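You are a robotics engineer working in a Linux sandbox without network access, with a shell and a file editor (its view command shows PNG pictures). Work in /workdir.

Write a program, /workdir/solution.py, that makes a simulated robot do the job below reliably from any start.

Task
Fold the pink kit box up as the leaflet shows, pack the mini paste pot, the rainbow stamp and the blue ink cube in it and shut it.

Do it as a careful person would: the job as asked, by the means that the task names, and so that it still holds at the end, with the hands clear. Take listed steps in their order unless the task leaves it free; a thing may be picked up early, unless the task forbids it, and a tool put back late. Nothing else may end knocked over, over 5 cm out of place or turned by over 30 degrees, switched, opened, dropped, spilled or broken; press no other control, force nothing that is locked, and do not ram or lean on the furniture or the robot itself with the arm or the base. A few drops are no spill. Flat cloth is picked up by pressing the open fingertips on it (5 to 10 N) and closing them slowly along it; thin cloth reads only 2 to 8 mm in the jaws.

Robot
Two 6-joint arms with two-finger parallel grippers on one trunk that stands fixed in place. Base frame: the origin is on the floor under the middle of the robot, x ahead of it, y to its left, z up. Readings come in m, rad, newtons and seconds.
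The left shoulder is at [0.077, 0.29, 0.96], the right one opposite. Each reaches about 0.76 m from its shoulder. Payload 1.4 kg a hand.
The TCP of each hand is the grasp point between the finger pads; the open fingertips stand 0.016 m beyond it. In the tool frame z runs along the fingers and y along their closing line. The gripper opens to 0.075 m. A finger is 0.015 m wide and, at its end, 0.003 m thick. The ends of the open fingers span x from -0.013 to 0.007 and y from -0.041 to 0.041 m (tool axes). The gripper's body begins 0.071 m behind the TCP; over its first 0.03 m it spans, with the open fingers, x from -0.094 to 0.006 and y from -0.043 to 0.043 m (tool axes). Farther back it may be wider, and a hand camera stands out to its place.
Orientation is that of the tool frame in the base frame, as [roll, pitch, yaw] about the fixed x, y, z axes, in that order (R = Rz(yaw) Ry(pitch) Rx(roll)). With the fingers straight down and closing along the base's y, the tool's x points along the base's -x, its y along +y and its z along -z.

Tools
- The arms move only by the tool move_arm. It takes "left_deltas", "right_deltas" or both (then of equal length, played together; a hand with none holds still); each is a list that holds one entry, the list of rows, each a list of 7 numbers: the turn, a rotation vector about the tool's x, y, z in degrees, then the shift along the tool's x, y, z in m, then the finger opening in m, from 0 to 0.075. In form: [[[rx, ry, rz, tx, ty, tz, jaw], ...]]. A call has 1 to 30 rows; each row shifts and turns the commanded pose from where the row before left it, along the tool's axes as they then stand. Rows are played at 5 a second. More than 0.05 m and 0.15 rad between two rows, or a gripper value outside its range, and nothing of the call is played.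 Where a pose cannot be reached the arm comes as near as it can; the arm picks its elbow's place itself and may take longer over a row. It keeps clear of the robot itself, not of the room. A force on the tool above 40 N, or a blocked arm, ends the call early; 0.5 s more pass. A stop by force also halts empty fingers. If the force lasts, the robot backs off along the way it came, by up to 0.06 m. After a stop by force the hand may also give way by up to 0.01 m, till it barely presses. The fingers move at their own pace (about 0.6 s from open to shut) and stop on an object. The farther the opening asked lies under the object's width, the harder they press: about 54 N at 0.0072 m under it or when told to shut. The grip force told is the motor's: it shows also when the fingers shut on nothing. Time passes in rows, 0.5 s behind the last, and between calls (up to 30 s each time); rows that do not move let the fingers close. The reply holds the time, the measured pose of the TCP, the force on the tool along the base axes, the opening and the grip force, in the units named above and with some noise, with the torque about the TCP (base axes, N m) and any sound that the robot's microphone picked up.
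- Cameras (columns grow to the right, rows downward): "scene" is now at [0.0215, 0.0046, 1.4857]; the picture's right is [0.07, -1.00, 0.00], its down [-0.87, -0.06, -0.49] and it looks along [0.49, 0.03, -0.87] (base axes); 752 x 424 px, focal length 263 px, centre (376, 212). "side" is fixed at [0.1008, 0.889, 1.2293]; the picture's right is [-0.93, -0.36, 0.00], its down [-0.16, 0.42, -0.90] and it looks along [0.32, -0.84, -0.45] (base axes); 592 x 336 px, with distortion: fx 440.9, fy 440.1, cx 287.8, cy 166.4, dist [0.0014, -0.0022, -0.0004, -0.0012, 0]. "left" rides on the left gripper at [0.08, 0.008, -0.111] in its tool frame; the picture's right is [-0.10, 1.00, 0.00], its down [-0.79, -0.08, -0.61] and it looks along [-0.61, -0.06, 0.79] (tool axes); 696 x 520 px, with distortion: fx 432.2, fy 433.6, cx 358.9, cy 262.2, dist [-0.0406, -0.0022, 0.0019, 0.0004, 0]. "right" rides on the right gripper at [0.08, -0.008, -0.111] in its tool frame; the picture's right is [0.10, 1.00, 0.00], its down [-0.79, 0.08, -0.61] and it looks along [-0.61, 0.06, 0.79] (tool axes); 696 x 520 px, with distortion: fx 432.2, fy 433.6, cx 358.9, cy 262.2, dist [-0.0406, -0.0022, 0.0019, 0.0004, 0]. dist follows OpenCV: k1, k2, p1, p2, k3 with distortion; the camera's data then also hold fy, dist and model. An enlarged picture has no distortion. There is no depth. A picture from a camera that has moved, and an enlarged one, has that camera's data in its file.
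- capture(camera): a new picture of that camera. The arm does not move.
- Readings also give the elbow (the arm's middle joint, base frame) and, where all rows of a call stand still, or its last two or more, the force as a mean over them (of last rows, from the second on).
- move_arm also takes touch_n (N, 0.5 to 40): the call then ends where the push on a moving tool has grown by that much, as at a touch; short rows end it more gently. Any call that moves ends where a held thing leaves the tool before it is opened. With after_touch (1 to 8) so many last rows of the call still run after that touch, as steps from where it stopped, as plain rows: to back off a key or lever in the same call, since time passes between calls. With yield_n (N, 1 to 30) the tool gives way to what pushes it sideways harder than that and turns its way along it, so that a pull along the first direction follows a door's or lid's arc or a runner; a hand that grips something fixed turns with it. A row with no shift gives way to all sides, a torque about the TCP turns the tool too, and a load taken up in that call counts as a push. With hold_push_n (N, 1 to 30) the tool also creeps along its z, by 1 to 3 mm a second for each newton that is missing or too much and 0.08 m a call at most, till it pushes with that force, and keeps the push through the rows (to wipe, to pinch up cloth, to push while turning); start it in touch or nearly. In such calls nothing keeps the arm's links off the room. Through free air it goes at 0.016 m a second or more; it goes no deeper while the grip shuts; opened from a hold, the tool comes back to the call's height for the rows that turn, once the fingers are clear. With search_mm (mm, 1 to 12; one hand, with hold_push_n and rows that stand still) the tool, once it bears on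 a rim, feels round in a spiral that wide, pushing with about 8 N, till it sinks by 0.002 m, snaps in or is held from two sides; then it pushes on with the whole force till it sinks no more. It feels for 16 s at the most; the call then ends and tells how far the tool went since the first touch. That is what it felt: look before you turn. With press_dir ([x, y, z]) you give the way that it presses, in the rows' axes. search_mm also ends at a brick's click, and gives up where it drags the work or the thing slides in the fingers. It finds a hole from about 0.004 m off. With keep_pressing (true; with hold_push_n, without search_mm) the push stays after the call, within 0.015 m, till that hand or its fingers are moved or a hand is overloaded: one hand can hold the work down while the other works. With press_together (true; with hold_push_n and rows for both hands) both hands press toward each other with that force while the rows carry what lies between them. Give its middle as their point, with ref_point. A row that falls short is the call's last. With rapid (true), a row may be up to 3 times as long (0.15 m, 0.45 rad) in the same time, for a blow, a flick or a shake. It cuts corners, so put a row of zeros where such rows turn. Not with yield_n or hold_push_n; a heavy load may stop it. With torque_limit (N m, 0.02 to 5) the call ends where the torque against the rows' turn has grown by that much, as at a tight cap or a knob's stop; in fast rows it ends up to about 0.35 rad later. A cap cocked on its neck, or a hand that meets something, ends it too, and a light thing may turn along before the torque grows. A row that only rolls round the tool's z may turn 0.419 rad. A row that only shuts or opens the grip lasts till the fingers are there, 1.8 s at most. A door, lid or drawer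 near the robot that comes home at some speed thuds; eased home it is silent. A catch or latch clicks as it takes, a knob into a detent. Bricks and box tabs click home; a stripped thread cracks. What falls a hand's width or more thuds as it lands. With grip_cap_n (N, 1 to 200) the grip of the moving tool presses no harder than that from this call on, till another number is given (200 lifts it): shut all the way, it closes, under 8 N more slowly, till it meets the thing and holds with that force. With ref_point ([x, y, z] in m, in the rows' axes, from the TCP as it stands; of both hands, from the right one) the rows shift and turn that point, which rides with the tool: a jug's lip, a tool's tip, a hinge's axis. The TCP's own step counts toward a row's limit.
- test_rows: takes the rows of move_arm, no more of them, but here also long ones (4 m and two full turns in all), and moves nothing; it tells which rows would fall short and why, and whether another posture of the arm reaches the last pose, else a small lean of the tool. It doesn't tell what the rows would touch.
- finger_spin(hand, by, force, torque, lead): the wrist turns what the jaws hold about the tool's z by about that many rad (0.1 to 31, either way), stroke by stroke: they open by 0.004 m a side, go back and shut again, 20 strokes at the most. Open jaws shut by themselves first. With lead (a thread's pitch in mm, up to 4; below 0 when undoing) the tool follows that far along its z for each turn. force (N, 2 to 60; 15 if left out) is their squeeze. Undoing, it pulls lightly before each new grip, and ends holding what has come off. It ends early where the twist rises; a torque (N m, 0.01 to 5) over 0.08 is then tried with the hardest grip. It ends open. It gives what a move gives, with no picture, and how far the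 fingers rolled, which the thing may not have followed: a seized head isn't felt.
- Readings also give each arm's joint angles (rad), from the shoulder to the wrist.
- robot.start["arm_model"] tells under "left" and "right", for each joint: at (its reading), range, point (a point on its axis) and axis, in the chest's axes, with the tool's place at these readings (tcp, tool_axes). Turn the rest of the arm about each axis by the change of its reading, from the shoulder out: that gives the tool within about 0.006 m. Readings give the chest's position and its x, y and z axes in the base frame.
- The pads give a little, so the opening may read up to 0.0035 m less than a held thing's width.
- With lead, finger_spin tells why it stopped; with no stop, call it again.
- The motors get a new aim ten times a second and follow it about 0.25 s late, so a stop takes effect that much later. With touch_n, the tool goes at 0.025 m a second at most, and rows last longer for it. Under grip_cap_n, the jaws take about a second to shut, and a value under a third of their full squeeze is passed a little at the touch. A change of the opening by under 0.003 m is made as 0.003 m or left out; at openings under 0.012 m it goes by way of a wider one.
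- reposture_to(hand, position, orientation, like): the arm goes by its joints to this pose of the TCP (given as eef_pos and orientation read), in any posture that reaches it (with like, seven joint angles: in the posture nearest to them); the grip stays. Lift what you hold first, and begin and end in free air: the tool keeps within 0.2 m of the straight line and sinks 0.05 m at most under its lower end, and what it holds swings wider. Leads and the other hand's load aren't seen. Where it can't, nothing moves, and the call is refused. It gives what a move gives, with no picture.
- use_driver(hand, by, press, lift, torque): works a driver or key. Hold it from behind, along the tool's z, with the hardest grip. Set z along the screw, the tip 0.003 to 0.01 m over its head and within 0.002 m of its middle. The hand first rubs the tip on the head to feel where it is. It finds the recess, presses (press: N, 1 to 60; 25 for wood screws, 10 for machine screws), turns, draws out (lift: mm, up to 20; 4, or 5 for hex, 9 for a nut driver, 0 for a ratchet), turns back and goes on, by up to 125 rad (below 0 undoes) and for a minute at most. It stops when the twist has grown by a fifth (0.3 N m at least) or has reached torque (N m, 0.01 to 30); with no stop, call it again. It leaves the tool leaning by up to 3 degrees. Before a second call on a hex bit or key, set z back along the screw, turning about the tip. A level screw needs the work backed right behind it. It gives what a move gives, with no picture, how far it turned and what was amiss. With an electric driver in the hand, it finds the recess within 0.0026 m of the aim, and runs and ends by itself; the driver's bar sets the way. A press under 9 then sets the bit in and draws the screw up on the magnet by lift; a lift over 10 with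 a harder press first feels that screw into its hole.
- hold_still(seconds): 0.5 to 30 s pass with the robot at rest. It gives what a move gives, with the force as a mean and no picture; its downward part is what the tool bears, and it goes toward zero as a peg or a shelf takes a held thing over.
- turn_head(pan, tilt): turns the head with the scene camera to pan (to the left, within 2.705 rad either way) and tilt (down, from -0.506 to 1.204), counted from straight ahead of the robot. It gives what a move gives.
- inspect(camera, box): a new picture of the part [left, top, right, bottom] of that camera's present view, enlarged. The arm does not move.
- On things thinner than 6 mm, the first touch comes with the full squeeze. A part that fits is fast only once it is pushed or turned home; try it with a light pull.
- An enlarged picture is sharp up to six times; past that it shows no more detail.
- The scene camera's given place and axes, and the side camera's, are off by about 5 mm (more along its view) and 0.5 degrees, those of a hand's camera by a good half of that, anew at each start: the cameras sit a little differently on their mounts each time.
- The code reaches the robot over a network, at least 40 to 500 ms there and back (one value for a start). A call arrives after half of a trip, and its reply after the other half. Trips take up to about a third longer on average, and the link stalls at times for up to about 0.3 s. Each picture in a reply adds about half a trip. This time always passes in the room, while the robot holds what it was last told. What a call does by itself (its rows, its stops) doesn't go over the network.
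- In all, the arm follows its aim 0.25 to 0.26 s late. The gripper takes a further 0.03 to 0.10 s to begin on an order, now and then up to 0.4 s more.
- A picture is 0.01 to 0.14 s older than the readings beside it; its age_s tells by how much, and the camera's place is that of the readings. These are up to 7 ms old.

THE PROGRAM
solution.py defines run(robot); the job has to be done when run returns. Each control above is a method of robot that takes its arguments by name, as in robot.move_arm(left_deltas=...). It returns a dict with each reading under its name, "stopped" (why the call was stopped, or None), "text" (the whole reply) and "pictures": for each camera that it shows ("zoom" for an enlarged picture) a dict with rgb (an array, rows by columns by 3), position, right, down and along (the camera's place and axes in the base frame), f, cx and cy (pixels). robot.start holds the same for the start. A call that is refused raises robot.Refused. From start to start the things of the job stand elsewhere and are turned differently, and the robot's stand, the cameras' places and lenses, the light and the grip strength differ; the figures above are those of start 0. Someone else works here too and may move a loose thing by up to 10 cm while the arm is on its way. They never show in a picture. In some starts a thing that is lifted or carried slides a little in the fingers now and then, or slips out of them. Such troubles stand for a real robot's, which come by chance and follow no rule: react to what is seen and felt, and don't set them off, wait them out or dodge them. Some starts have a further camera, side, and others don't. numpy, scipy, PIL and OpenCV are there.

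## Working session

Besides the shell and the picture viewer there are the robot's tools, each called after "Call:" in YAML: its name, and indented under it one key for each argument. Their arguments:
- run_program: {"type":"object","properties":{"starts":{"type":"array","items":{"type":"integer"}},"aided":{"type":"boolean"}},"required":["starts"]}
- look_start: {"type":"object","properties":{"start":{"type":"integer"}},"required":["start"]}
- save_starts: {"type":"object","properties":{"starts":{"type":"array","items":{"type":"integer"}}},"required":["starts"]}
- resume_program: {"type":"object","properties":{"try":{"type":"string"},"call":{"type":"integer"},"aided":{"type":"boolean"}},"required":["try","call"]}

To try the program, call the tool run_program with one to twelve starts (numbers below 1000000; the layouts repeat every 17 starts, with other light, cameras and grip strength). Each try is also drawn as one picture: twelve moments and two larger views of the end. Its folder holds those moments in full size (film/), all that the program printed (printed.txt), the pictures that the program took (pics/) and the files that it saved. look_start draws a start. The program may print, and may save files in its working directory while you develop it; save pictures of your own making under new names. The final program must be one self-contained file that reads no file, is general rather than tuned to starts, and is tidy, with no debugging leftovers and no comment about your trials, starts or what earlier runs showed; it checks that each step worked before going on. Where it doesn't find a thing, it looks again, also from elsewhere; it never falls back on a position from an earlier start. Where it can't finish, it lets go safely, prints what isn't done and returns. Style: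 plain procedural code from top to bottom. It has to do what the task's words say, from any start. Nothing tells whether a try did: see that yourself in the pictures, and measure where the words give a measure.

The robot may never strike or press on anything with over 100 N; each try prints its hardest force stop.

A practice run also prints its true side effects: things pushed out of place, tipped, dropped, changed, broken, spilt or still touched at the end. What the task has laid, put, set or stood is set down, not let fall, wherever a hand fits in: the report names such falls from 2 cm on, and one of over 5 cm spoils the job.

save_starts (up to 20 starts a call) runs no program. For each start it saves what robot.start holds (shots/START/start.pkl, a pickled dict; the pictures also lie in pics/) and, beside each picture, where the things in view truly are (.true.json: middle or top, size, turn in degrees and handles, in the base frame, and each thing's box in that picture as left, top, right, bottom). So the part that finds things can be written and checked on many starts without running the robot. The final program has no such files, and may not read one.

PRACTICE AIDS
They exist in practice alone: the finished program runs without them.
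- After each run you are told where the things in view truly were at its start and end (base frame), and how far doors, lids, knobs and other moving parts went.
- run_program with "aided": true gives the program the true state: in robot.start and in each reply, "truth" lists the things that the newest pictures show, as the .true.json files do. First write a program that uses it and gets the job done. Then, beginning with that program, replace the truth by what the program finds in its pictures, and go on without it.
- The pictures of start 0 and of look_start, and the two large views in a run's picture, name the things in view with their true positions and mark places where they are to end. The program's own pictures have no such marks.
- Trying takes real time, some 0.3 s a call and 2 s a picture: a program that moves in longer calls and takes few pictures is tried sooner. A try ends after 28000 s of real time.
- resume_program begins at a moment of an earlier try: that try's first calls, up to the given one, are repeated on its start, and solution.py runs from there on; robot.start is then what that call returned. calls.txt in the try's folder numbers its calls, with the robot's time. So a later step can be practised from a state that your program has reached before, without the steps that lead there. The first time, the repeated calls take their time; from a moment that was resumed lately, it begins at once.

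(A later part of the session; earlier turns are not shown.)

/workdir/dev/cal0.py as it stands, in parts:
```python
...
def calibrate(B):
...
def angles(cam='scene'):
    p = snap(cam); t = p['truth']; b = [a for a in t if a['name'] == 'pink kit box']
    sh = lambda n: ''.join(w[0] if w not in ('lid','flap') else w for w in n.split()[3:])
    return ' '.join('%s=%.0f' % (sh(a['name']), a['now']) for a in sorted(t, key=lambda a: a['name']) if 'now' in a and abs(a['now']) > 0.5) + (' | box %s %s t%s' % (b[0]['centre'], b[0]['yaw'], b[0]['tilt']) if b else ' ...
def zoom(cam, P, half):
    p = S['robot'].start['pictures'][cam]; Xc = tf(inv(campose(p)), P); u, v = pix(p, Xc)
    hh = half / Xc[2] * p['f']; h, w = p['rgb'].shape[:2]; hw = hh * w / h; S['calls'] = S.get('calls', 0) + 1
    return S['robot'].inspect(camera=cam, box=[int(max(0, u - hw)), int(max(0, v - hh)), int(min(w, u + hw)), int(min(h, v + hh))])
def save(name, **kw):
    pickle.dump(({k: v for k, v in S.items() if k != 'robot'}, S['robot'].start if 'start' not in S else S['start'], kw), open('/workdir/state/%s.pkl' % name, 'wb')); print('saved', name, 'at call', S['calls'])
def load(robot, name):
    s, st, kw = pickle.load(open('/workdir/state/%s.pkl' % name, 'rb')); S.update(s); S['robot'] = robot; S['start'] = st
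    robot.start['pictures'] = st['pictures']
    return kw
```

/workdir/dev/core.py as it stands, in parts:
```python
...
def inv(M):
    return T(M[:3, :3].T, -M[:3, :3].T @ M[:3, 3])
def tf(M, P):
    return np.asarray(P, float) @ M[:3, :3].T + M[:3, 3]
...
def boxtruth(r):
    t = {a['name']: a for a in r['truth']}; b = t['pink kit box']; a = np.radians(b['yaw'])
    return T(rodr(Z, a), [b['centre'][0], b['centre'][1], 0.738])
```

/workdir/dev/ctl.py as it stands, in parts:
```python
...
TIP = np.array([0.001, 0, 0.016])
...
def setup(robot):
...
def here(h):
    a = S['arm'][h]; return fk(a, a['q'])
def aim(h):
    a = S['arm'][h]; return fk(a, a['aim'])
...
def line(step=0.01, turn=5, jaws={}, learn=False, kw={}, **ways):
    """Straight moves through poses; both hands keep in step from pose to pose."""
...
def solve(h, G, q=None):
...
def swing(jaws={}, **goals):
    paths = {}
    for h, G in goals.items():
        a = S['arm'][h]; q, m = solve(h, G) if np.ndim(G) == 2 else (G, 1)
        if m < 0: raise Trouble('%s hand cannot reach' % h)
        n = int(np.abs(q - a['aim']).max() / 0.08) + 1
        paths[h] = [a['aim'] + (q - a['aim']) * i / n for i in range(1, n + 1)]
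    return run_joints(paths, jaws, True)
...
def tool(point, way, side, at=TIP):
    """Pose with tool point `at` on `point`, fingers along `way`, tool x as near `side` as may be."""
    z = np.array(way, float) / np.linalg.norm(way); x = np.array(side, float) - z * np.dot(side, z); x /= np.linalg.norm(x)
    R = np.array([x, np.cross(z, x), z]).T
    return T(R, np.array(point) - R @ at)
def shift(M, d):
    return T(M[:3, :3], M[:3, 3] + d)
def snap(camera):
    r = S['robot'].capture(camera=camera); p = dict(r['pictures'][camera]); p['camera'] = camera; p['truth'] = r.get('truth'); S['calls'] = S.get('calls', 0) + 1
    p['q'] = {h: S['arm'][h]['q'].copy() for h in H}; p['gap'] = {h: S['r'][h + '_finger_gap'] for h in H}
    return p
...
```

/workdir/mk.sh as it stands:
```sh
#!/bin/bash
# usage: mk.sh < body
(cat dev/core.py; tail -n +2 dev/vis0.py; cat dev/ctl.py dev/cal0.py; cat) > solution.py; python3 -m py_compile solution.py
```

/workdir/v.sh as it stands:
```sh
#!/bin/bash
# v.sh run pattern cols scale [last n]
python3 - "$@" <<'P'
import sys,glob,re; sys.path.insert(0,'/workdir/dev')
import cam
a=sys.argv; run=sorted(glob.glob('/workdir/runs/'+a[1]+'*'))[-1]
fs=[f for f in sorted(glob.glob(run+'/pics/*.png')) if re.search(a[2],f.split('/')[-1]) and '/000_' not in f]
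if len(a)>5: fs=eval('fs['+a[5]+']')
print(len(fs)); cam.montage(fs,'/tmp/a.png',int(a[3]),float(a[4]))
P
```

```bash
cd /workdir && cat dev/ctl.py dev/cal0.py
```

```text
# ---- control -----------------------------------------------------------------
BAND = np.radians([0.28, 1.0, 0.75, 0.6, 0.5, 0.45])
TIP = np.array([0.001, 0, 0.016])
PLAY = np.radians([0.15, 0.07, 0.03, 0.07, 0.07, 0.05])
FLEX = np.radians([0, 0.04, 0, 0.3, 0.35, 0])
def flex(m, q):
    M, P, A = fk(m, q, True)
    C = np.array([(P[1] + P[2]) / 2, (P[2] + P[3]) / 2, (P[3] + P[4]) / 2, P[5], tf(M, [-0.04, 0, -0.09])]); W = 9.81 * np.array([1.47, .98, .47, .4, .7])
    g = np.zeros(6)
    for j in (1, 3, 4):
        d = W[j - 1:] @ (C[j - 1:] - P[j]); g[j] = A[j][1] * d[0] - A[j][0] * d[1]
    return FLEX * g
class Trouble(Exception):
    pass
def setup(robot):
    S.update(robot=robot, log=[])
    S['arm'] = {h: make_arm(robot.start, h) for h in H}
    for h in H:
        a = S['arm'][h]
        a.update(nom=dict(a), cmd=joints(robot.start, h), mount=np.eye(4), up=BAND + PLAY, down=-BAND - PLAY, jaw=min(0.075, robot.start[h + '_finger_gap']), q=joints(robot.start, h))
    take(robot.start)
    for h in H:
        a = S['arm'][h]; a['aim'] = a['q'].copy()
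def take(r):
    S['r'] = r
    for h in H:
        a = S['arm'][h]
        q = ik(a['nom'], pose(r, h), joints(r, h))[0]; a['sag'] = flex(a['nom'], q)
        a['q'] = q + a['sag'] - PLAY * np.clip(2 * (a['cmd'] - q) / BAND, -1, 1)
def lag(a):
    return a['cmd'] + a['sag'] - a['q']
def here(h):
    a = S['arm'][h]; return fk(a, a['q'])
def aim(h):
    a = S['arm'][h]; return fk(a, a['aim'])
def send(cmds, **kw):
    """cmds: hand -> list of (joint command, jaw)."""
    n = max(len(c) for c in cmds.values())
    cmds = {h: c + [c[-1]] * (n - len(c)) for h, c in cmds.items()}
    out = {h: [] for h in cmds}; last = {h: S['arm'][h]['cmd'] for h in cmds}
    for k in range(n):
        cut = 1
        for h in cmds:
            D = inv(fk(S['arm'][h]['nom'], last[h])) @ fk(S['arm'][h]['nom'], cmds[h][k][0])
            cut = max(cut, int(np.linalg.norm(D[:3, 3]) / 0.047) + 1, int(np.linalg.norm(rv(D[:3, :3])) / 0.14) + 1)
        for h in cmds:
            out[h] += [(last[h] + (cmds[h][k][0] - last[h]) * i / cut, cmds[h][k][1]) for i in range(1, cut + 1)]
            last[h] = cmds[h][k][0]
    for i in range(0, len(out[h]), 30):
        args = {}
        for h in cmds:
            a = S['arm'][h]; P = fk(a['nom'], a['cmd']); rr = []
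            for q, jaw in out[h][i:i + 30]:
                Q = fk(a['nom'], q); rr += rows(P, Q, 1, min(0.075, max(0.0, jaw))); P = Q
            args[h + '_deltas'] = [rr]; a['cmd'] = q; a['jaw'] = jaw
        r = S['robot'].move_arm(**args, **kw); take(r); S['calls'] = S.get('calls', 0) + 1
        if r['stopped'] or 'out of reach' in r['text']:
            raise Trouble(str(r['stopped']) + ' ' + ' '.join(l for l in r['text'].split('\n') if 'reach' in l))
    return r
def lead(a, path):
    """Joint commands for a joint path, led by the friction lag."""
    mid, half = (a['up'] + a['down']) / 2, (a['up'] - a['down']) / 2
    s = np.clip((lag(a) - mid) / half, -1, 1); prev = a['q']; out = []
    for q in path:
        s = np.clip(s + (q - prev) / (0.12 * half), -1, 1); prev = q
        out.append(np.clip(q - flex(a['nom'], q) + mid + s * half, a['rng'][:, 0] + 0.004, a['rng'][:, 1] - 0.004))
    return out
def run_joints(paths, jaws={}, learn=False, **kw):
    cmds = {}
    for h, p in paths.items():
        a = S['arm'][h]; j = np.broadcast_to(jaws.get(h, a['jaw']), len(p))
        cmds[h] = list(zip(lead(a, p), j)); a['from'] = a['q']; a['aim'] = p[-1]
    r = send(cmds, **kw)
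    if learn:
        for h, p in paths.items():
            a = S['arm'][h]; d = p[-1] - (p[-3] if len(p) > 2 else a['from']); e = np.clip(lag(a), -2.5 * BAND, 2.5 * BAND)
            a['up'] = np.where(d > BAND, a['up'] + 0.25 * (e - a['up']), a['up'])
            a['down'] = np.where(d < -BAND, a['down'] + 0.25 * (e - a['down']), a['down'])
            gap = np.maximum(0, BAND - (a['up'] - a['down'])) / 2; a['up'] = a['up'] + gap; a['down'] = a['down'] - gap
    return r
def between(A, B, t):
    tip = tf(A, TIP) * (1 - t) + tf(B, TIP) * t; R = A[:3, :3] @ Rv(rv(A[:3, :3].T @ B[:3, :3]) * t)
    return T(R, tip - R @ TIP)
def line(step=0.01, turn=5, jaws={}, learn=False, kw={}, **ways):
    """Straight moves through poses; both hands keep in step from pose to pose."""
    ways = {h: [aim(h)] + (w if isinstance(w, list) else [w]) for h, w in ways.items()}
    n = max(len(w) for w in ways.values()); ways = {h: w + [w[-1]] * (n - len(w)) for h, w in ways.items()}
    paths = {h: [] for h in ways}; q = {h: S['arm'][h]['aim'] for h in ways}
    for k in range(1, n):
        cut = max(max(1, int(np.ceil(np.linalg.norm(tf(w[k], TIP) - tf(w[k - 1], TIP)) / step - 1e-6)), int(np.ceil(np.degrees(np.linalg.norm(rv(w[k][:3, :3].T @ w[k - 1][:3, :3]))) / turn - 1e-6))) for w in ways.values())
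        for i in range(1, cut + 1):
            for h, w in ways.items():
                a = S['arm'][h]; q[h], e = ik(a, between(w[k - 1], w[k], i / cut), q[h])
                if e > 1e-3 or margin(a, q[h]) < 0: raise Trouble('%s hand cannot reach %s' % (h, np.degrees(q[h]).round()))
                paths[h].append(q[h])
    return run_joints(paths, jaws, learn, **kw)
def solve(h, G, q=None):
    a = S['arm'][h]
    if q is None:
        d = tf(G, [-0.044, 0, -0.17]) - a['pt'][0]; yaw = np.arctan2(d[1], d[0]) * a['ax'][0][2]
        for roll in (0, 1.5, -1.5):
            q, e = ik(a, G, [yaw, 0.8, 1.8, 0.5, 1.57, roll])
            if e < 1e-4 and margin(a, q) > 0: break
    else: q, e = ik(a, G, q)
    return q, (margin(a, q) if e < 1e-4 else -1)
def swing(jaws={}, **goals):
    paths = {}
    for h, G in goals.items():
        a = S['arm'][h]; q, m = solve(h, G) if np.ndim(G) == 2 else (G, 1)
        if m < 0: raise Trouble('%s hand cannot reach' % h)
        n = int(np.abs(q - a['aim']).max() / 0.08) + 1
        paths[h] = [a['aim'] + (q - a['aim']) * i / n for i in range(1, n + 1)]
    return run_joints(paths, jaws, True)
def miss(h):
    return tf(here(h), TIP) - tf(aim(h), TIP)
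def settle(*hands, tol=0.0008, tries=6):
    for _ in range(tries):
        cmds = {}
        for h in hands:
            a = S['arm'][h]
            if np.linalg.norm(miss(h)) < tol: continue
            M, P, A = fk(a, a['q'], True); J = np.cross(A, tf(M, TIP) - P).T
            e = a['aim'] - a['q']; e = e + np.linalg.solve(J.T @ J + 0.003 * np.eye(6), J.T @ (-miss(h) - J @ e))
            best = None
            for pick in ([0], [1], [2], [3], [4], [0, 1], [0, 2], [0, 3], [1, 4], [2, 4], [3, 4], [1, 2], [1, 3], [2, 3], [0, 1, 2], [0, 1, 3], [0, 2, 3], [1, 2, 4], [1, 3, 4], [2, 3, 4]):
                w = 0.03; d = np.zeros(6); e = a['aim'] - a['q']
                d[pick] = np.linalg.solve(J[:, pick].T @ J[:, pick] + w * w * np.eye(len(pick)), J[:, pick].T @ -miss(h) + w * w * e[pick])
                cost = np.sum((J @ d + miss(h)) ** 2) + w * w * np.sum((d - e) ** 2) + np.sum((np.linalg.norm(J[:, pick], axis=0) * 0.14 * BAND[pick]) ** 2)
                if best is None or cost < best[0]: best = cost, d
            d = best[1]; now = lag(a)
            cmds[h] = [(a['q'] - a['sag'] + d + np.where(d > 0, np.maximum(now, 0.9 * a['up']), np.where(d < 0, np.minimum(now, 0.9 * a['down']), 0.6 * now)), a['jaw'])]
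        if not cmds: break
        send(cmds)
def tool(point, way, side, at=TIP):
    """Pose with tool point `at` on `point`, fingers along `way`, tool x as near `side` as may be."""
    z = np.array(way, float) / np.linalg.norm(way); x = np.array(side, float) - z * np.dot(side, z); x /= np.linalg.norm(x)
    R = np.array([x, np.cross(z, x), z]).T
    return T(R, np.array(point) - R @ at)
def shift(M, d):
    return T(M[:3, :3], M[:3, 3] + d)
def snap(camera):
    r = S['robot'].capture(camera=camera); p = dict(r['pictures'][camera]); p['camera'] = camera; p['truth'] = r.get('truth'); S['calls'] = S.get('calls', 0) + 1
    p['q'] = {h: S['arm'][h]['q'].copy() for h in H}; p['gap'] = {h: S['r'][h + '_finger_gap'] for h in H}
    return p
def nominal_mount(h):
    s = 1 if h == 'left' else -1
    return T(Ro.from_matrix(np.array([[-.0975 * s, .995, 0], [-.787, -.077 * s, -.612], [-.609, -.06 * s, .791]]).T).as_matrix(), [.08, .0075 * s, -.1113])
def eye(p):
    h = p['camera']
    if h not in H: return campose(p)
    a = S['arm'][h]; return fk(a, p['q'][h]) @ nominal_mount(h) @ a['mount']
def hand_ok(G, B):
    pts = tf(G, [[0, .04, .016], [0, -.04, .016], [.1, 0, -.12], [-.1, .06, -.06], [-.1, -.06, -.06], [-0.044, 0, -0.2], [-0.12, 0, -0.2]])
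    return pts[:, 2].min() > 0.80 and tf(inv(B), pts)[:, 0].max() < 0.2 and not ((pts[:, 0] < 0.17) & (pts[:, 2] < 0.97)).any()
def calibrate(B):
    park = {'left': T(DOWN, [0.2, 0.5, 0.98]), 'right': T(DOWN, [0.2, -0.42, 0.98])}
    swing(**park); obs = []; rng = np.random.default_rng(0)
    for h in H:
        a = S['arm'][h]; C = []
        while len(C) < 60:
            R = rot([*rng.normal(size=2), 0], rng.uniform(0, 50)) @ rot(Z, rng.uniform(-130, 130)) @ DOWN
            d = R @ [-0.45, 0, 0.89]
            if d[2] > -0.75: continue
            G = T(R, tf(B, [rng.uniform(-.04, .04), rng.uniform(-.08, .06), 0]) - d * rng.uniform(0.24, 0.32) - R @ [0.08, 0, -0.111])
            if not hand_ok(G, B): continue
            q, m = solve(h, G)
            if m > 0.08: C.append(q)
        pick = [min(C, key=lambda q: np.linalg.norm(q - np.mean(C, 0)))]
        while len(pick) < 8: pick.append(max(C, key=lambda q: min(np.linalg.norm((q - p) * [2, 2, 2, 1.5, 1.5, 1]) for p in pick)))
        pick = pick[:1] + sorted(pick[1:], key=lambda q: q[5])
        for q in pick:
            swing(**{h: q}); p = snap(h)
            m = fingermask(dict(p), pose(S['r'], h), 0.075)
            CB, e, ok, d = fitblank(p, inv(eye(p)) @ B, m)
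            if (abs(e) < 0.7).sum() > 80 and (abs(e) < 0.7).mean() > 0.75:
                obs.append((h, p['q'][h], CB, np.linalg.cholesky(np.linalg.inv(d['cov'] * 0.3 ** 2 + np.diag([0.0015] * 3 + [0.0004 / 0.3] * 3) ** 2)).T)); e = fitcal(obs, B, h)
        swing(**{h: park[h]})
        print('cal', len(obs), np.abs(e).mean().round(2), np.degrees(a['x'][[0,1,2,3,4,5,12,13]]).round(1), (a['x'][15:] * 1e3).round(1))
    return B
def fkb(m, Q):
    R = np.broadcast_to(np.eye(3), (len(Q), 3, 3)); p = np.zeros((len(Q), 3))
    for i in range(6):
        a = m['ax'][i]; K = np.array([[0, -a[2], a[1]], [a[2], 0, -a[0]], [-a[1], a[0], 0]]); t = (Q[:, i] - m['at'][i])[:, None, None]
        Ri = np.eye(3) + np.sin(t) * K + (1 - np.cos(t)) * (K @ K); p = p + np.einsum('nij,nj->ni', R, m['pt'][i] - Ri @ m['pt'][i]); R = R @ Ri
    M = np.zeros((len(Q), 4, 4)); M[:, :3, :3] = R; M[:, :3, 3] = p; M[:, 3, 3] = 1
    return M @ m['M']
def fitcal(obs, B, h):
    a = S['arm'][h]; m = a['nom']; obs = [o for o in obs if o[0] == h]
    Q = np.array([o[1] for o in obs]); BC = np.array([inv(o[2]) for o in obs]); W = np.array([o[3] for o in obs])
    pr = np.array([.012] * 3 + [.025] * 3 + [.009] * 3 + [.002] * 3 + [.007, .012, 1e-4, .007, .007, .007])
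    def base(x): return T(Rv(x[12:15]), m['pt'][0] - Rv(x[12:15]) @ m['pt'][0] + x[15:18])
    def f(z):
        x = z * pr; E = np.linalg.inv(base(x) @ fkb(m, Q + x[:6]) @ nominal_mount(h) @ T(Rv(x[6:9]), x[9:12])) @ B @ BC
        return np.einsum('nij,nj->ni', W, np.c_[(E[:, 2, 1] - E[:, 1, 2]) / 2, (E[:, 0, 2] - E[:, 2, 0]) / 2, (E[:, 1, 0] - E[:, 0, 1]) / 2, E[:, :3, 3] / 0.3]).ravel()
    z = least_squares(lambda z: np.r_[f(z), z], np.zeros(18), loss='soft_l1', f_scale=2, max_nfev=30).x; x = z * pr; G = base(x)
    a.update(at=m['at'] - x[:6], pt=tf(G, m['pt']), ax=m['ax'] @ G[:3, :3].T, M=G @ m['M'], mount=T(Rv(x[6:9]), x[9:12]), x=x)
    return f(z)
def angles(cam='scene'):
    p = snap(cam); t = p['truth']; b = [a for a in t if a['name'] == 'pink kit box']
    sh = lambda n: ''.join(w[0] if w not in ('lid','flap') else w for w in n.split()[3:])
    return ' '.join('%s=%.0f' % (sh(a['name']), a['now']) for a in sorted(t, key=lambda a: a['name']) if 'now' in a and abs(a['now']) > 0.5) + (' | box %s %s t%s' % (b[0]['centre'], b[0]['yaw'], b[0]['tilt']) if b else '')
def zoom(cam, P, half):
    p = S['robot'].start['pictures'][cam]; Xc = tf(inv(campose(p)), P); u, v = pix(p, Xc)
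    hh = half / Xc[2] * p['f']; h, w = p['rgb'].shape[:2]; hw = hh * w / h; S['calls'] = S.get('calls', 0) + 1
    return S['robot'].inspect(camera=cam, box=[int(max(0, u - hw)), int(max(0, v - hh)), int(min(w, u + hw)), int(min(h, v + hh))])
def save(name, **kw):
    pickle.dump(({k: v for k, v in S.items() if k != 'robot'}, S['robot'].start if 'start' not in S else S['start'], kw), open('/workdir/state/%s.pkl' % name, 'wb')); print('saved', name, 'at call', S['calls'])
def load(robot, name):
    s, st, kw = pickle.load(open('/workdir/state/%s.pkl' % name, 'rb')); S.update(s); S['robot'] = robot; S['start'] = st
    robot.start['pictures'] = st['pictures']
    return kw
```

View /workdir/start0/pics/000_scene.png

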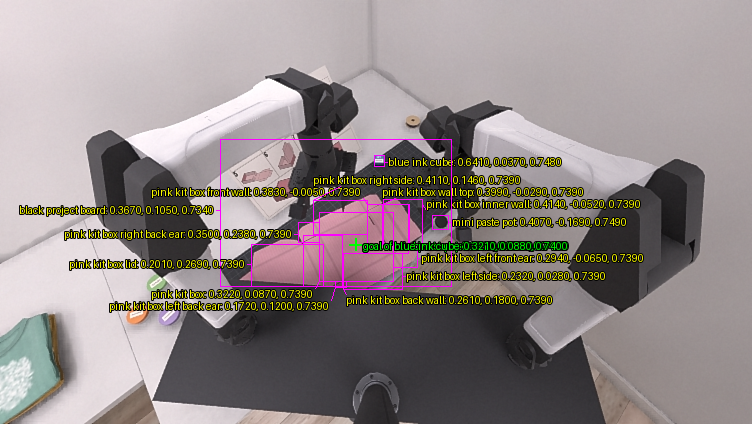

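```bash
cd /workdir && ls runs runs/009*/ runs/009*/pics shots/8 shots/8/pics; tail -40 solution.py; cat dev/cam.py; nproc; free -g; python3 -c "import mujoco" ; pip list 2>/dev/null
```

```text
runs:
002_start16
003_start11
004_start4
005_start4
005_start5
006_start5
007_start5
008_start8
009_start8

runs/009_start8/:
calls.txt
film
film.png
pics
printed.txt
solution.py

runs/009_start8/pics:
054_scene.json
054_scene.png
055_left.json
055_left.png
057_scene.json
057_scene.png
059_scene.json
059_scene.png
061_scene.json
061_scene.png
062_left.json
062_left.png
064_scene.json
064_scene.png
066_scene.json
066_scene.png
068_scene.json
068_scene.png
070_scene.json
070_scene.png
071_left.json
071_left.png
072_zoom.json
072_zoom.png

shots/8:
pics
start.pkl

shots/8/pics:
000_left.json
000_left.png
000_left.true.json
000_right.json
000_right.png
000_right.true.json
000_scene.json
000_scene.png
000_scene.true.json
000_side.json
000_side.png
000_side.true.json
def fitcal(obs, B, h):
    a = S['arm'][h]; m = a['nom']; obs = [o for o in obs if o[0] == h]
    Q = np.array([o[1] for o in obs]); BC = np.array([inv(o[2]) for o in obs]); W = np.array([o[3] for o in obs])
    pr = np.array([.012] * 3 + [.025] * 3 + [.009] * 3 + [.002] * 3 + [.007, .012, 1e-4, .007, .007, .007])
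    def base(x): return T(Rv(x[12:15]), m['pt'][0] - Rv(x[12:15]) @ m['pt'][0] + x[15:18])
    def f(z):
        x = z * pr; E = np.linalg.inv(base(x) @ fkb(m, Q + x[:6]) @ nominal_mount(h) @ T(Rv(x[6:9]), x[9:12])) @ B @ BC
        return np.einsum('nij,nj->ni', W, np.c_[(E[:, 2, 1] - E[:, 1, 2]) / 2, (E[:, 0, 2] - E[:, 2, 0]) / 2, (E[:, 1, 0] - E[:, 0, 1]) / 2, E[:, :3, 3] / 0.3]).ravel()
    z = least_squares(lambda z: np.r_[f(z), z], np.zeros(18), loss='soft_l1', f_scale=2, max_nfev=30).x; x = z * pr; G = base(x)
    a.update(at=m['at'] - x[:6], pt=tf(G, m['pt']), ax=m['ax'] @ G[:3, :3].T, M=G @ m['M'], mount=T(Rv(x[6:9]), x[9:12]), x=x)
    return f(z)
def angles(cam='scene'):
    p = snap(cam); t = p['truth']; b = [a for a in t if a['name'] == 'pink kit box']
    sh = lambda n: ''.join(w[0] if w not in ('lid','flap') else w for w in n.split()[3:])
    return ' '.join('%s=%.0f' % (sh(a['name']), a['now']) for a in sorted(t, key=lambda a: a['name']) if 'now' in a and abs(a['now']) > 0.5) + (' | box %s %s t%s' % (b[0]['centre'], b[0]['yaw'], b[0]['tilt']) if b else '')
def zoom(cam, P, half):
    p = S['robot'].start['pictures'][cam]; Xc = tf(inv(campose(p)), P); u, v = pix(p, Xc)
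    hh = half / Xc[2] * p['f']; h, w = p['rgb'].shape[:2]; hw = hh * w / h; S['calls'] = S.get('calls', 0) + 1
    return S['robot'].inspect(camera=cam, box=[int(max(0, u - hw)), int(max(0, v - hh)), int(min(w, u + hw)), int(min(h, v + hh))])
def save(name, **kw):
    pickle.dump(({k: v for k, v in S.items() if k != 'robot'}, S['robot'].start if 'start' not in S else S['start'], kw), open('/workdir/state/%s.pkl' % name, 'wb')); print('saved', name, 'at call', S['calls'])
def load(robot, name):
    s, st, kw = pickle.load(open('/workdir/state/%s.pkl' % name, 'rb')); S.update(s); S['robot'] = robot; S['start'] = st
    robot.start['pictures'] = st['pictures']
    return kw
def rep(B, h, tag=''):
    print(tag, (tf(inv(B) @ here(h), TIP) * 1e3).round(1), angles())
def run(robot):
    B = load(robot, 's8cal')['B']; R = B[:3, :3]
    Gh = tool(tf(B, [-0.01, -0.05, 0]), R @ [0.2, 0.5, -0.85], -X)
    G = tool(tf(B, [0.142, 0.04, 0]), -Z, R @ -X, at=[0.006, 0, 0.016])
    swing(right=shift(Gh, [0, 0, .05]), left=shift(G, [0, 0, .05]), jaws={'left': 0, 'right': 0})
    line(right=shift(Gh, [0, 0, -.015]), left=shift(G, [0, 0, -0.004]), step=0.005); rep(B, 'left'); snap('left')
    save('s8hold', B=B)
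    for x in (0.133, 0.128, 0.123):
        line(left=shift(G, R @ [x - 0.142, 0, -0.003]), step=0.003); rep(B, 'left', x)
    snap('left')
    for z in (0.001, 0.004, 0.008, 0.012):
        line(left=shift(G, R @ [0.123 - 0.142, 0, z]), step=0.003); rep(B, 'left', z)
    snap('left'); zoom('side', tf(B, [0.1, 0, 0]), 0.1)
import numpy as np, cv2, json
def load(png):
    j=json.load(open(png[:-4]+'.json')); j['rgb']=cv2.imread(png)[:,:,::-1].copy()
    for k in ('position','right','down','along'): j[k]=np.array(j[k])
    return j
def project(p,X):
    Xc=(np.asarray(X)-p['position'])@np.array([p['right'],p['down'],p['along']]).T
    x=Xc[...,0]/Xc[...,2]; y=Xc[...,1]/Xc[...,2]
    if 'dist' in p:
        k1,k2,p1,p2,k3=p['dist']; r2=np.minimum(x*x+y*y,3); g=1+k1*r2+k2*r2**2+k3*r2**3
        x,y=x*g+2*p1*x*y+p2*(r2+2*x*x), y*g+p1*(r2+2*y*y)+2*p2*x*y
    return np.stack([x*p['f']+p['cx'],y*p.get('fy',p['f'])+p['cy']],-1)
def montage(files,out,cols=2,scale=1.0,labels=None):
    ims=[cv2.imread(f) if isinstance(f,str) else f for f in files]
    ims=[cv2.resize(i,None,fx=scale,fy=scale,interpolation=cv2.INTER_AREA) for i in ims]
    h=max(i.shape[0] for i in ims); w=max(i.shape[1] for i in ims)
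    W=np.zeros((h*((len(ims)+cols-1)//cols),w*cols,3),np.uint8)
    for k,i in enumerate(ims):
        W[k//cols*h:k//cols*h+i.shape[0],k%cols*w:k%cols*w+i.shape[1]]=i
        t=labels[k] if labels else (files[k].split('/')[-1][:-4] if isinstance(files[k],str) else '')
        cv2.putText(W,t,(k%cols*w+3,k//cols*h+14),0,0.45,(0,0,255),1)
    cv2.imwrite(out,W)
2
               total        used        free      shared  buff/cache   available
Mem:               3           0           3           0           0           3
Swap:              0           0           0
```

```bash
cd /workdir && python3 - <<'E'
import importlib
for m in ['mujoco','numba','torch','skimage','sklearn','matplotlib','scipy','cv2','PIL','pybullet','trimesh']:
    try:
        x=importlib.import_module(m); print(m, getattr(x,'__version__',''))
    except Exception as e: print(m,'-')
E
which gcc g++ cc; cat runs/009_start8/printed.txt; ./v.sh 009 'left|zoom' 2 0.8
```

```text
mujoco 3.10.0
numba -
torch -
skimage -
sklearn -
matplotlib -
scipy 1.16.1
cv2 4.12.0
PIL 12.3.0
pybullet -
trimesh -
 [146.5  40.4  -1. ]  | box [0.353, 0.126, 0.739] 2.0 t0
saved s8hold at call 41
0.133 [145.   40.   -0.2]  | box [0.353, 0.126, 0.739] 2.0 t0
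0.128 [140.6  39.9  -0.2]  | box [0.353, 0.126, 0.739] 2.0 t0
0.123 [139.5  39.7  -0. ]  | box [0.353, 0.126, 0.739] 2.0 t0
0.001 [138.8  40.    0.8]  | box [0.353, 0.126, 0.739] 2.0 t0
0.004 [138.3  40.2   2.3] rs=2 | box [0.353, 0.126, 0.739] 2.0 t0
0.008 [137.9  40.6   4.4] rs=1 | box [0.353, 0.126, 0.739] 2.0 t0
0.012 [129.5  40.1  12. ] rs=1 | box [0.353, 0.126, 0.739] 2.0 t0
4which: no gcc in (/usr/local/sbin:/usr/local/bin:/usr/sbin:/usr/bin:/sbin:/bin)
which: no g++ in (/usr/local/sbin:/usr/local/bin:/usr/sbin:/usr/bin:/sbin:/bin)
which: no cc in (/usr/local/sbin:/usr/local/bin:/usr/sbin:/usr/bin:/sbin:/bin)
```

View /tmp/a.png

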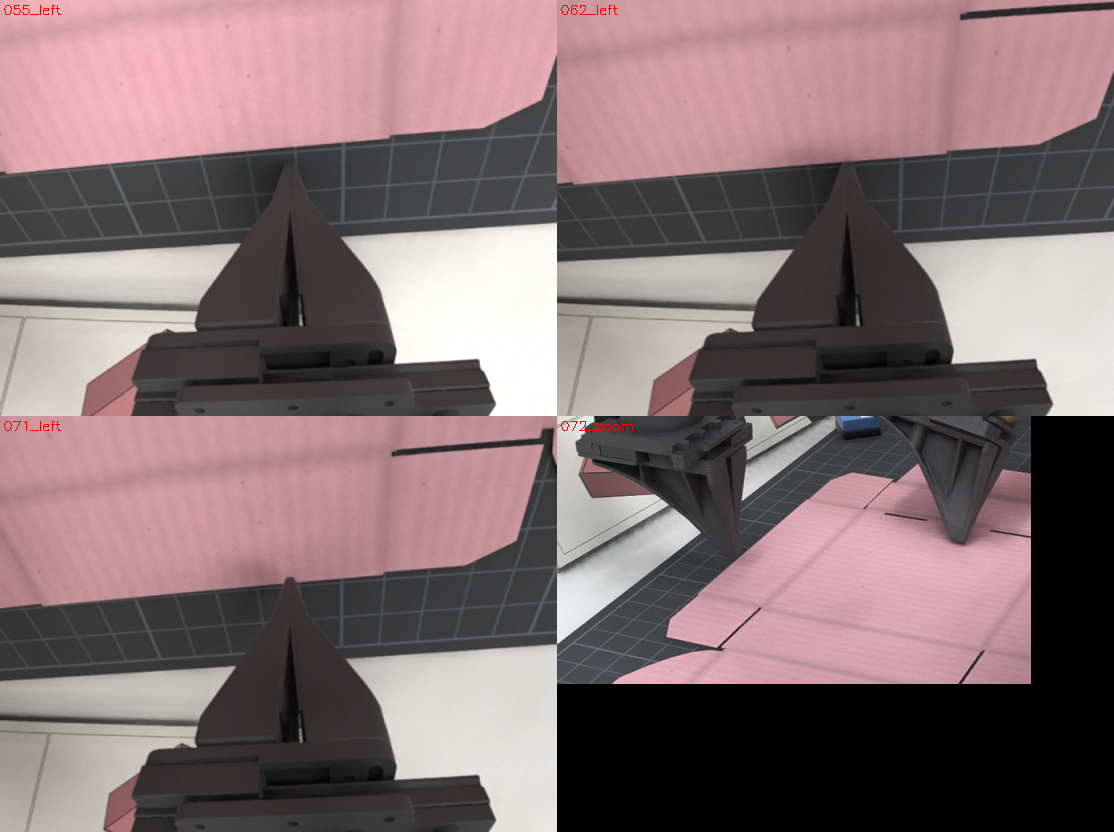

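```bash
cd /workdir && ./mk.sh <<'E'
def rep(B, h, at, tag=''):
    print(tag, (tf(inv(B) @ here(h), at) * 1e3).round(1), angles())
def run(robot):
    B = load(robot, 's8hold')['B']; R = B[:3, :3]
    line(left=shift(aim('left'), [0, 0, 0.03]))
    g = 0.04; l = np.radians(12)
    G = tool(tf(B, [0.142, 0.04, 0]), R @ [-np.sin(l), 0, -np.cos(l)], R @ Y)
    s = np.sign(G[:3, 1] @ R[:, 0]); at = np.array([0.001, s * g / 2, 0.016])
    G = tool(tf(B, [0.142, 0.04, 0]), R @ [-np.sin(l), 0, -np.cos(l)], R @ Y, at=at)
    print(solve('left', G))
    swing(left=shift(G, [0, 0, 0.03]), jaws={'left': g})
    line(left=shift(G, [0, 0, -0.004]), step=0.005); rep(B, 'left', at); snap('left')
    save('s8b', B=B)
    for x in (0.128, 0.115):
        line(left=shift(G, R @ [x - 0.142, 0, -0.003]), step=0.003); rep(B, 'left', at, x)
    snap('left')
    for z in (0.002, 0.006, 0.012, 0.02):
        line(left=shift(G, R @ [0.115 - 0.142, 0, z]), step=0.003); rep(B, 'left', at, z)
    snap('left'); zoom('side', tf(B, [0.1, 0, 0]), 0.1)
E
```

```text
(no output)
```

Call:
resume_program:
  try: "009_start8"
  call: 41
  aided: true

```text
start 8: the program ran to its end; ended at 128 s after 20 calls; force stops 0; side effects: kit box is still touched; picture: runs/010_start8/film.png
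truly, at the start (base frame, m): pink kit box middle [0.353, 0.126, 0.739], turned 2.0 degrees; mini paste pot middle [0.311, -0.266, 0.752], turned -171.0 degrees; pink kit box inside top [0.353, 0.127, 0.74], turned 2.0 degrees; rainbow stamp middle [0.412, -0.153, 0.749], turned 85.0 degrees; blue ink cube middle [0.52, -0.101, 0.748], turned -49.0 degrees; pink kit box front wall middle [0.357, 0.015, 0.739], turned to -0.0 degrees (shut 90.0, open 0.0); black project board middle [0.38, 0.102, 0.734], turned -89.0 degrees; pink kit box left side middle [0.246, 0.122, 0.739], turned to -0.0 degrees (shut 90.0, open 0.0); pink kit box wall top middle [0.357, -0.013, 0.739], turned to -0.0 degrees (shut 90.0, open 0.0); pink kit box left front ear middle [0.25, 0.011, 0.739], turned to -0.0 degrees (shut 90.0, open 0.0); pink kit box inner wall middle [0.358, -0.041, 0.739], turned to 0.0 degrees (shut 90.0, open 0.0); pink kit box right side middle [0.46, 0.129, 0.739], turned to -0.0 degrees (shut 90.0, open 0.0); pink kit box right front ear middle [0.463, 0.017, 0.739], turned to -0.0 degrees (shut 90.0, open 0.0); pink kit box back wall middle [0.35, 0.236, 0.739], turned to -0.0 degrees (shut 90.0, open 0.0); pink kit box left back ear middle [0.243, 0.232, 0.739], turned to 0.0 degrees (shut 90.0, open 0.0); pink kit box right back ear middle [0.457, 0.239, 0.739], turned to 0.0 degrees (shut 90.0, open 0.0)
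truly, at the end (base frame, m): pink kit box middle [0.353, 0.126, 0.739], turned 2.0 degrees; mini paste pot middle [0.311, -0.266, 0.752], turned -171.0 degrees; pink kit box inside top [0.353, 0.128, 0.74], turned 2.0 degrees; rainbow stamp middle [0.412, -0.153, 0.749], turned 85.0 degrees; blue ink cube middle [0.52, -0.101, 0.748], turned -49.0 degrees; pink kit box right side middle [0.46, 0.13, 0.74], turned to 1.1 degrees (shut 90.0, open 0.0); black project board middle [0.38, 0.102, 0.734], turned -89.0 degrees; pink kit box front wall middle [0.357, 0.016, 0.739], turned to 0.0 degrees (shut 90.0, open 0.0); pink kit box right back ear middle [0.457, 0.24, 0.74], turned to 0.0 degrees (shut 90.0, open 0.0); pink kit box wall top middle [0.358, -0.013, 0.739], turned to -0.0 degrees (shut 90.0, open 0.0); pink kit box left front ear middle [0.25, 0.012, 0.739], turned to 0.0 degrees (shut 90.0, open 0.0); pink kit box inner wall middle [0.358, -0.041, 0.739], turned to -0.0 degrees (shut 90.0, open 0.0); pink kit box left side middle [0.246, 0.123, 0.739], turned to 0.0 degrees (shut 90.0, open 0.0); pink kit box back wall middle [0.35, 0.237, 0.739], turned to 0.0 degrees (shut 90.0, open 0.0); pink kit box right front ear middle [0.463, 0.018, 0.74], turned to 0.0 degrees (shut 90.0, open 0.0); pink kit box right lid wing middle [0.445, 0.351, 0.739], turned to -0.0 degrees (shut 90.0, open 0.0)
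truly, parts that move: pink kit box front wall turns from 90 (shut) to 0 (open) degrees: -0 at the start, -0 to -0 on the way, 0 at the end; pink kit box left side turns from 90 (shut) to 0 (open) degrees: -0 at the start, -0 to -0 on the way, 0 at the end; pink kit box wall top turns from 90 (shut) to 0 (open) degrees: -0 at the start, -0 to -0 on the way, -0 at the end; pink kit box left front ear turns from 90 (shut) to 0 (open) degrees: -0 at the start, -0 to -0 on the way, 0 at the end; pink kit box inner wall turns from 90 (shut) to 0 (open) degrees: 0 at the start, 0 to 0 on the way, -0 at the end; pink kit box right side turns from 90 (shut) to 0 (open) degrees: -0 at the start, -0 to 1.2 on the way, 1.1 at the end; pink kit box right front ear turns from 90 (shut) to 0 (open) degrees: -0 at the start, -0 to -0 on the way, 0 at the end; pink kit box back wall turns from 90 (shut) to 0 (open) degrees: -0 at the start, -0 to -0 on the way, 0 at the end
(array([ 0.387 ,  1.0983,  1.0697,  1.1314,  1.5233, -1.0953]), np.float64(0.40452189753833734))
 [142.1  39.6   0. ]  | box [0.353, 0.126, 0.739] 2.0 t0
saved s8b at call 46
0.128 [137.4  39.3   0.4]  | box [0.353, 0.126, 0.739] 2.0 t0
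0.115 [132.   38.4   0.2]  | box [0.353, 0.126, 0.739] 2.0 t0
0.002 [131.8  38.6   1. ]  | box [0.353, 0.126, 0.739] 2.0 t0
0.006 [115.7  42.7   6.1] rs=1 | box [0.353, 0.126, 0.739] 2.0 t0
0.012 [116.   41.6  10.7] rs=1 | box [0.353, 0.126, 0.739] 2.0 t0
0.02 [117.9  39.9  20. ] rs=1 | box [0.353, 0.126, 0.739] 2.0 t0
```

```bash
cd /workdir && ./mk.sh <<'E'
def rep(B, h, at, tag=''):
    print(tag, (tf(inv(B) @ here(h), at) * 1e3).round(1), angles().split('|')[0])
def run(robot):
    B = load(robot, 's8b')['B']; R = B[:3, :3]
    for lean, over in ((3, 0.018), (25, 0.018), (45, 0.018)):
        print('lean', lean)
        line(left=shift(aim('left'), [0, 0, 0.02]))
        g = 0.04; l = np.radians(lean)
        G = tool(tf(B, [0.142, 0.04, 0]), R @ [-np.sin(l), 0, -np.cos(l)], R @ Y)
        s = np.sign(G[:3, 1] @ R[:, 0]); at = np.array([0.001, s * g / 2, 0.016])
        G = tool(tf(B, [0.142, 0.04, 0]), R @ [-np.sin(l), 0, -np.cos(l)], R @ Y, at=at)
        if solve('left', G)[1] < 0: print('no'); continue
        line(left=shift(G, [0, 0, 0.02]), jaws={'left': g})
        line(left=shift(G, [0, 0, -0.012]), step=0.005); rep(B, 'left', at)
        x = 0.133 - over
        line(left=shift(G, R @ [x - 0.142, 0, -0.012]), step=0.003); rep(B, 'left', at, x)
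        zoom('side', tf(B, [0.133, 0.04, 0]), 0.03)
        for z in (-0.004, 0, 0.003, 0.006, 0.01):
            line(left=shift(G, R @ [x - 0.142, 0, z]), step=0.003); rep(B, 'left', at, z)
E
```

```text
(no output)
```

Call:
resume_program:
  try: "010_start8"
  call: 46
  aided: true

```text
start 8: the program ran to its end; ended at 134 s after 19 calls; force stops 0; side effects: kit box is still touched; picture: runs/011_start8/film.png
truly, at the start (base frame, m): pink kit box middle [0.353, 0.126, 0.739], turned 2.0 degrees; mini paste pot middle [0.311, -0.266, 0.752], turned -171.0 degrees; pink kit box inside top [0.353, 0.127, 0.74], turned 2.0 degrees; rainbow stamp middle [0.412, -0.153, 0.749], turned 85.0 degrees; blue ink cube middle [0.52, -0.101, 0.748], turned -49.0 degrees; pink kit box front wall middle [0.357, 0.015, 0.739], turned to -0.0 degrees (shut 90.0, open 0.0); black project board middle [0.38, 0.102, 0.734], turned -89.0 degrees; pink kit box left side middle [0.246, 0.122, 0.739], turned to -0.0 degrees (shut 90.0, open 0.0); pink kit box wall top middle [0.357, -0.013, 0.739], turned to -0.0 degrees (shut 90.0, open 0.0); pink kit box left front ear middle [0.25, 0.011, 0.739], turned to -0.0 degrees (shut 90.0, open 0.0); pink kit box inner wall middle [0.358, -0.041, 0.739], turned to 0.0 degrees (shut 90.0, open 0.0); pink kit box right side middle [0.46, 0.129, 0.739], turned to -0.0 degrees (shut 90.0, open 0.0); pink kit box right front ear middle [0.463, 0.017, 0.739], turned to -0.0 degrees (shut 90.0, open 0.0); pink kit box back wall middle [0.35, 0.236, 0.739], turned to -0.0 degrees (shut 90.0, open 0.0); pink kit box left back ear middle [0.243, 0.232, 0.739], turned to 0.0 degrees (shut 90.0, open 0.0); pink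 kit box right back ear middle [0.457, 0.239, 0.739], turned to 0.0 degrees (shut 90.0, open 0.0)
truly, at the end (base frame, m): pink kit box middle [0.353, 0.127, 0.739], turned 2.0 degrees; mini paste pot middle [0.311, -0.266, 0.752], turned -171.0 degrees; pink kit box inside top [0.353, 0.128, 0.74], turned 2.0 degrees; rainbow stamp middle [0.412, -0.153, 0.749], turned 85.0 degrees; blue ink cube middle [0.52, -0.101, 0.748], turned -49.0 degrees; black project board middle [0.38, 0.102, 0.734], turned -89.0 degrees; pink kit box front wall middle [0.357, 0.016, 0.739], turned to 0.0 degrees (shut 90.0, open 0.0); pink kit box right side middle [0.46, 0.13, 0.739], turned to 0.0 degrees (shut 90.0, open 0.0); pink kit box wall top middle [0.357, -0.013, 0.739], turned to -0.0 degrees (shut 90.0, open 0.0); pink kit box right back ear middle [0.457, 0.24, 0.739], turned to 0.0 degrees (shut 90.0, open 0.0); pink kit box left front ear middle [0.25, 0.012, 0.739], turned to 0.0 degrees (shut 90.0, open 0.0); pink kit box inner wall middle [0.358, -0.04, 0.739], turned to -0.0 degrees (shut 90.0, open 0.0); pink kit box left side middle [0.246, 0.123, 0.739], turned to 0.0 degrees (shut 90.0, open 0.0); pink kit box right front ear middle [0.463, 0.018, 0.739], turned to 0.0 degrees (shut 90.0, open 0.0); pink kit box back wall middle [0.35, 0.237, 0.739], turned to 0.0 degrees (shut 90.0, open 0.0); pink kit box left back ear middle [0.244, 0.233, 0.739], turned to 0.0 degrees (shut 90.0, open 0.0)
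truly, parts that move: pink kit box front wall turns from 90 (shut) to 0 (open) degrees: -0 at the start, -0 to -0 on the way, 0 at the end; pink kit box left side turns from 90 (shut) to 0 (open) degrees: -0 at the start, -0 to -0 on the way, 0 at the end; pink kit box wall top turns from 90 (shut) to 0 (open) degrees: -0 at the start, -0 to -0 on the way, -0 at the end; pink kit box left front ear turns from 90 (shut) to 0 (open) degrees: -0 at the start, -0 to -0 on the way, 0 at the end; pink kit box inner wall turns from 90 (shut) to 0 (open) degrees: 0 at the start, 0 to 0 on the way, -0 at the end; pink kit box right side turns from 90 (shut) to 0 (open) degrees: -0 at the start, -0 to -0 on the way, 0 at the end; pink kit box right front ear turns from 90 (shut) to 0 (open) degrees: -0 at the start, -0 to -0 on the way, 0 at the end; pink kit box back wall turns from 90 (shut) to 0 (open) degrees: -0 at the start, -0 to -0 on the way, 0 at the end
lean 3
 [141.   41.5  -1.2]  
0.115 [139.7  39.6   3.2]  
-0.004 [121.8  39.9   1.3]  
0 [121.   39.8   1.9]  
0.003 [115.4  42.2   2.2]  
0.006 [114.4  41.1   4.1]  
0.01 [114.3  41.2   7.8]  
lean 25
no
lean 45
no
```

```bash
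cd /workdir && python3 - <<'E'
import json,glob,numpy as np,pickle
for s in range(17):
    t={}
    for f in glob.glob(f'shots/{s}/pics/*.true.json'):
        j=json.load(open(f))
        for a in (j if isinstance(j,list) else j.get('things',j)): t[a['name']]=a
    b=t.get('pink kit box'); d=t.get('black project board')
    st=pickle.load(open(f'shots/{s}/start.pkl','rb'))
    o=f"{s:2d} box {b['centre'][:2]} {b['yaw']:5.1f} | board {d['centre'][:2]} {(d['yaw']+90+90)%180-90:5.1f} |"
    for n in ('mini paste pot','rainbow stamp','blue ink cube'):
        o+=' '+(str(t[n]['centre'][:2]) if n in t else '-')
    print(o, list(st['pictures']), np.round(st['pictures']['scene']['position'],2))
print(json.dumps(t['pink kit box right side'])); print(json.dumps(d))
E
```

```text
 0 box [0.322, 0.087]  34.0 | board [0.367, 0.105]  46.0 | [0.407, -0.169] [0.496, -0.224] [0.641, 0.037] ['scene', 'right', 'left', 'side'] [0.02 0.   1.49]
 1 box [0.367, 0.16]  -1.0 | board [0.373, 0.171]  -1.0 | [0.436, -0.162] [0.365, -0.167] [0.226, -0.164] ['scene', 'right', 'left', 'side'] [ 0.13 -0.07  1.75]
 2 box [0.35, 0.104]  47.0 | board [0.345, 0.115]  47.0 | [0.586, 0.061] [0.41, -0.118] [0.599, -0.055] ['scene', 'right', 'left', 'side'] [ 0.36 -0.19  1.71]
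 3 box [0.316, 0.126]  47.0 | board [0.311, 0.137]  47.0 | [0.592, 0.071] [0.503, -0.172] [0.369, -0.13] ['scene', 'right', 'left', 'side'] [ 0.36 -0.26  1.78]
 4 box [0.399, 0.065]  45.0 | board [0.395, 0.077]  45.0 | [0.537, -0.179] [0.441, -0.163] [0.679, -0.023] ['scene', 'right', 'left', 'side'] [ 0.19 -0.    1.75]
 5 box [0.432, 0.108]   0.0 | board [0.437, 0.12]   0.0 | [0.266, -0.178] [0.534, -0.234] [0.327, -0.089] ['scene', 'right', 'left', 'side'] [0.56 0.13 1.78]
 6 box [0.473, 0.143]   0.0 | board [0.479, 0.155]   0.0 | [0.476, -0.183] [0.497, -0.093] [0.606, -0.189] ['scene', 'right', 'left', 'side'] [0.54 0.17 1.77]
 7 box [0.363, 0.152]  -4.0 | board [0.385, 0.106]   1.0 | [0.282, -0.278] [0.345, -0.205] [0.22, -0.165] ['scene', 'right', 'left', 'side'] [0.28 0.37 1.76]
 8 box [0.353, 0.126]   2.0 | board [0.38, 0.102]   1.0 | [0.311, -0.266] [0.412, -0.153] [0.52, -0.101] ['scene', 'right', 'left', 'side'] [ 0.14 -0.11  1.75]
 9 box [0.376, 0.114]  -3.0 | board [0.37, 0.075]   2.0 | [0.548, -0.171] [0.556, -0.242] [0.275, -0.291] ['scene', 'right', 'left', 'side'] [ 0.13 -0.13  1.81]
10 box [0.334, 0.187]  41.0 | board [0.388, 0.151]  45.0 | [0.543, 0.072] [0.428, -0.126] [0.587, -0.085] ['scene', 'right', 'left', 'side'] [ 0.22 -0.29  1.83]
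11 box [0.469, 0.011]   2.0 | board [0.474, 0.023]   2.0 | [0.448, -0.245] [0.382, -0.318] [0.657, -0.296] ['scene', 'right', 'left', 'side'] [ 0.71 -0.33  2.06]
12 box [0.413, 0.103]   1.0 | board [0.471, 0.091]   1.0 | [0.65, -0.176] [0.574, -0.135] [0.323, -0.214] ['scene', 'right', 'left', 'side'] [ 0.14 -0.07  1.77]
13 box [0.353, 0.19]  44.0 | board [0.349, 0.202]  44.0 | [0.584, -0.044] [0.49, -0.004] [0.39, -0.069] ['scene', 'right', 'left', 'side'] [0.53 0.14 1.72]
14 box [0.305, 0.149]  47.0 | board [0.3, 0.161]  47.0 | [0.38, -0.117] [0.571, -0.079] [0.611, 0.099] ['scene', 'right', 'left', 'side'] [0.02 0.01 1.48]
15 box [0.423, 0.161]  -2.0 | board [0.428, 0.172]  -2.0 | [0.526, -0.204] [0.582, -0.141] [0.287, -0.193] ['scene', 'right', 'left', 'side'] [ 0.21 -0.01  1.83]
16 box [0.348, 0.092]  44.0 | board [0.344, 0.104]  44.0 | [0.38, -0.145] [0.579, 0.051] [0.633, -0.044] ['scene', 'right', 'left', 'side'] [ 0.54 -0.19  1.77]
{"name": "pink kit box right side", "centre": [0.425, 0.166, 0.739], "moves": "turns", "axis": [0.69, -0.72, 0.0], "pivot": [0.406, 0.148, 0.739], "now": -0.0, "shut_open": [90.0, 0.0], "box": [186, 35, 352, 234]}
{"name": "black project board", "centre": [0.344, 0.104, 0.734], "size": [0.8, 0.32, 0.008], "yaw": -46.0, "tilt": 0, "foot_top_z": [0.73, 0.738], "box": [-8, -15, 482, 393]}
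```

```bash
cd /workdir && ./mk.sh <<'E'
def rep(B, h, at=TIP, tag=''):
    print(tag, (tf(inv(B) @ here(h), at) * 1e3).round(1), angles())
def run(robot):
    setup(robot); B = boxtruth(robot.start); calibrate(B); save('s15cal', B=B); R = B[:3, :3]
    Gh = tool(tf(B, [0, -0.05, 0]), R @ [0.2, 0.4, -0.9], -X)
    swing(right=shift(Gh, [0, 0, .05]), jaws={'right': 0.05})
    line(right=shift(Gh, [0, 0, -.015]), step=0.005); rep(B, 'right')
    line(right=shift(Gh, [-0.06, 0, -.015]), step=0.005); rep(B, 'right')
    line(right=shift(Gh, [-0.06, 0, .03]), step=0.005); rep(B, 'right')
    save('s15slid', B=B)
E
```

```text
(no output)
```

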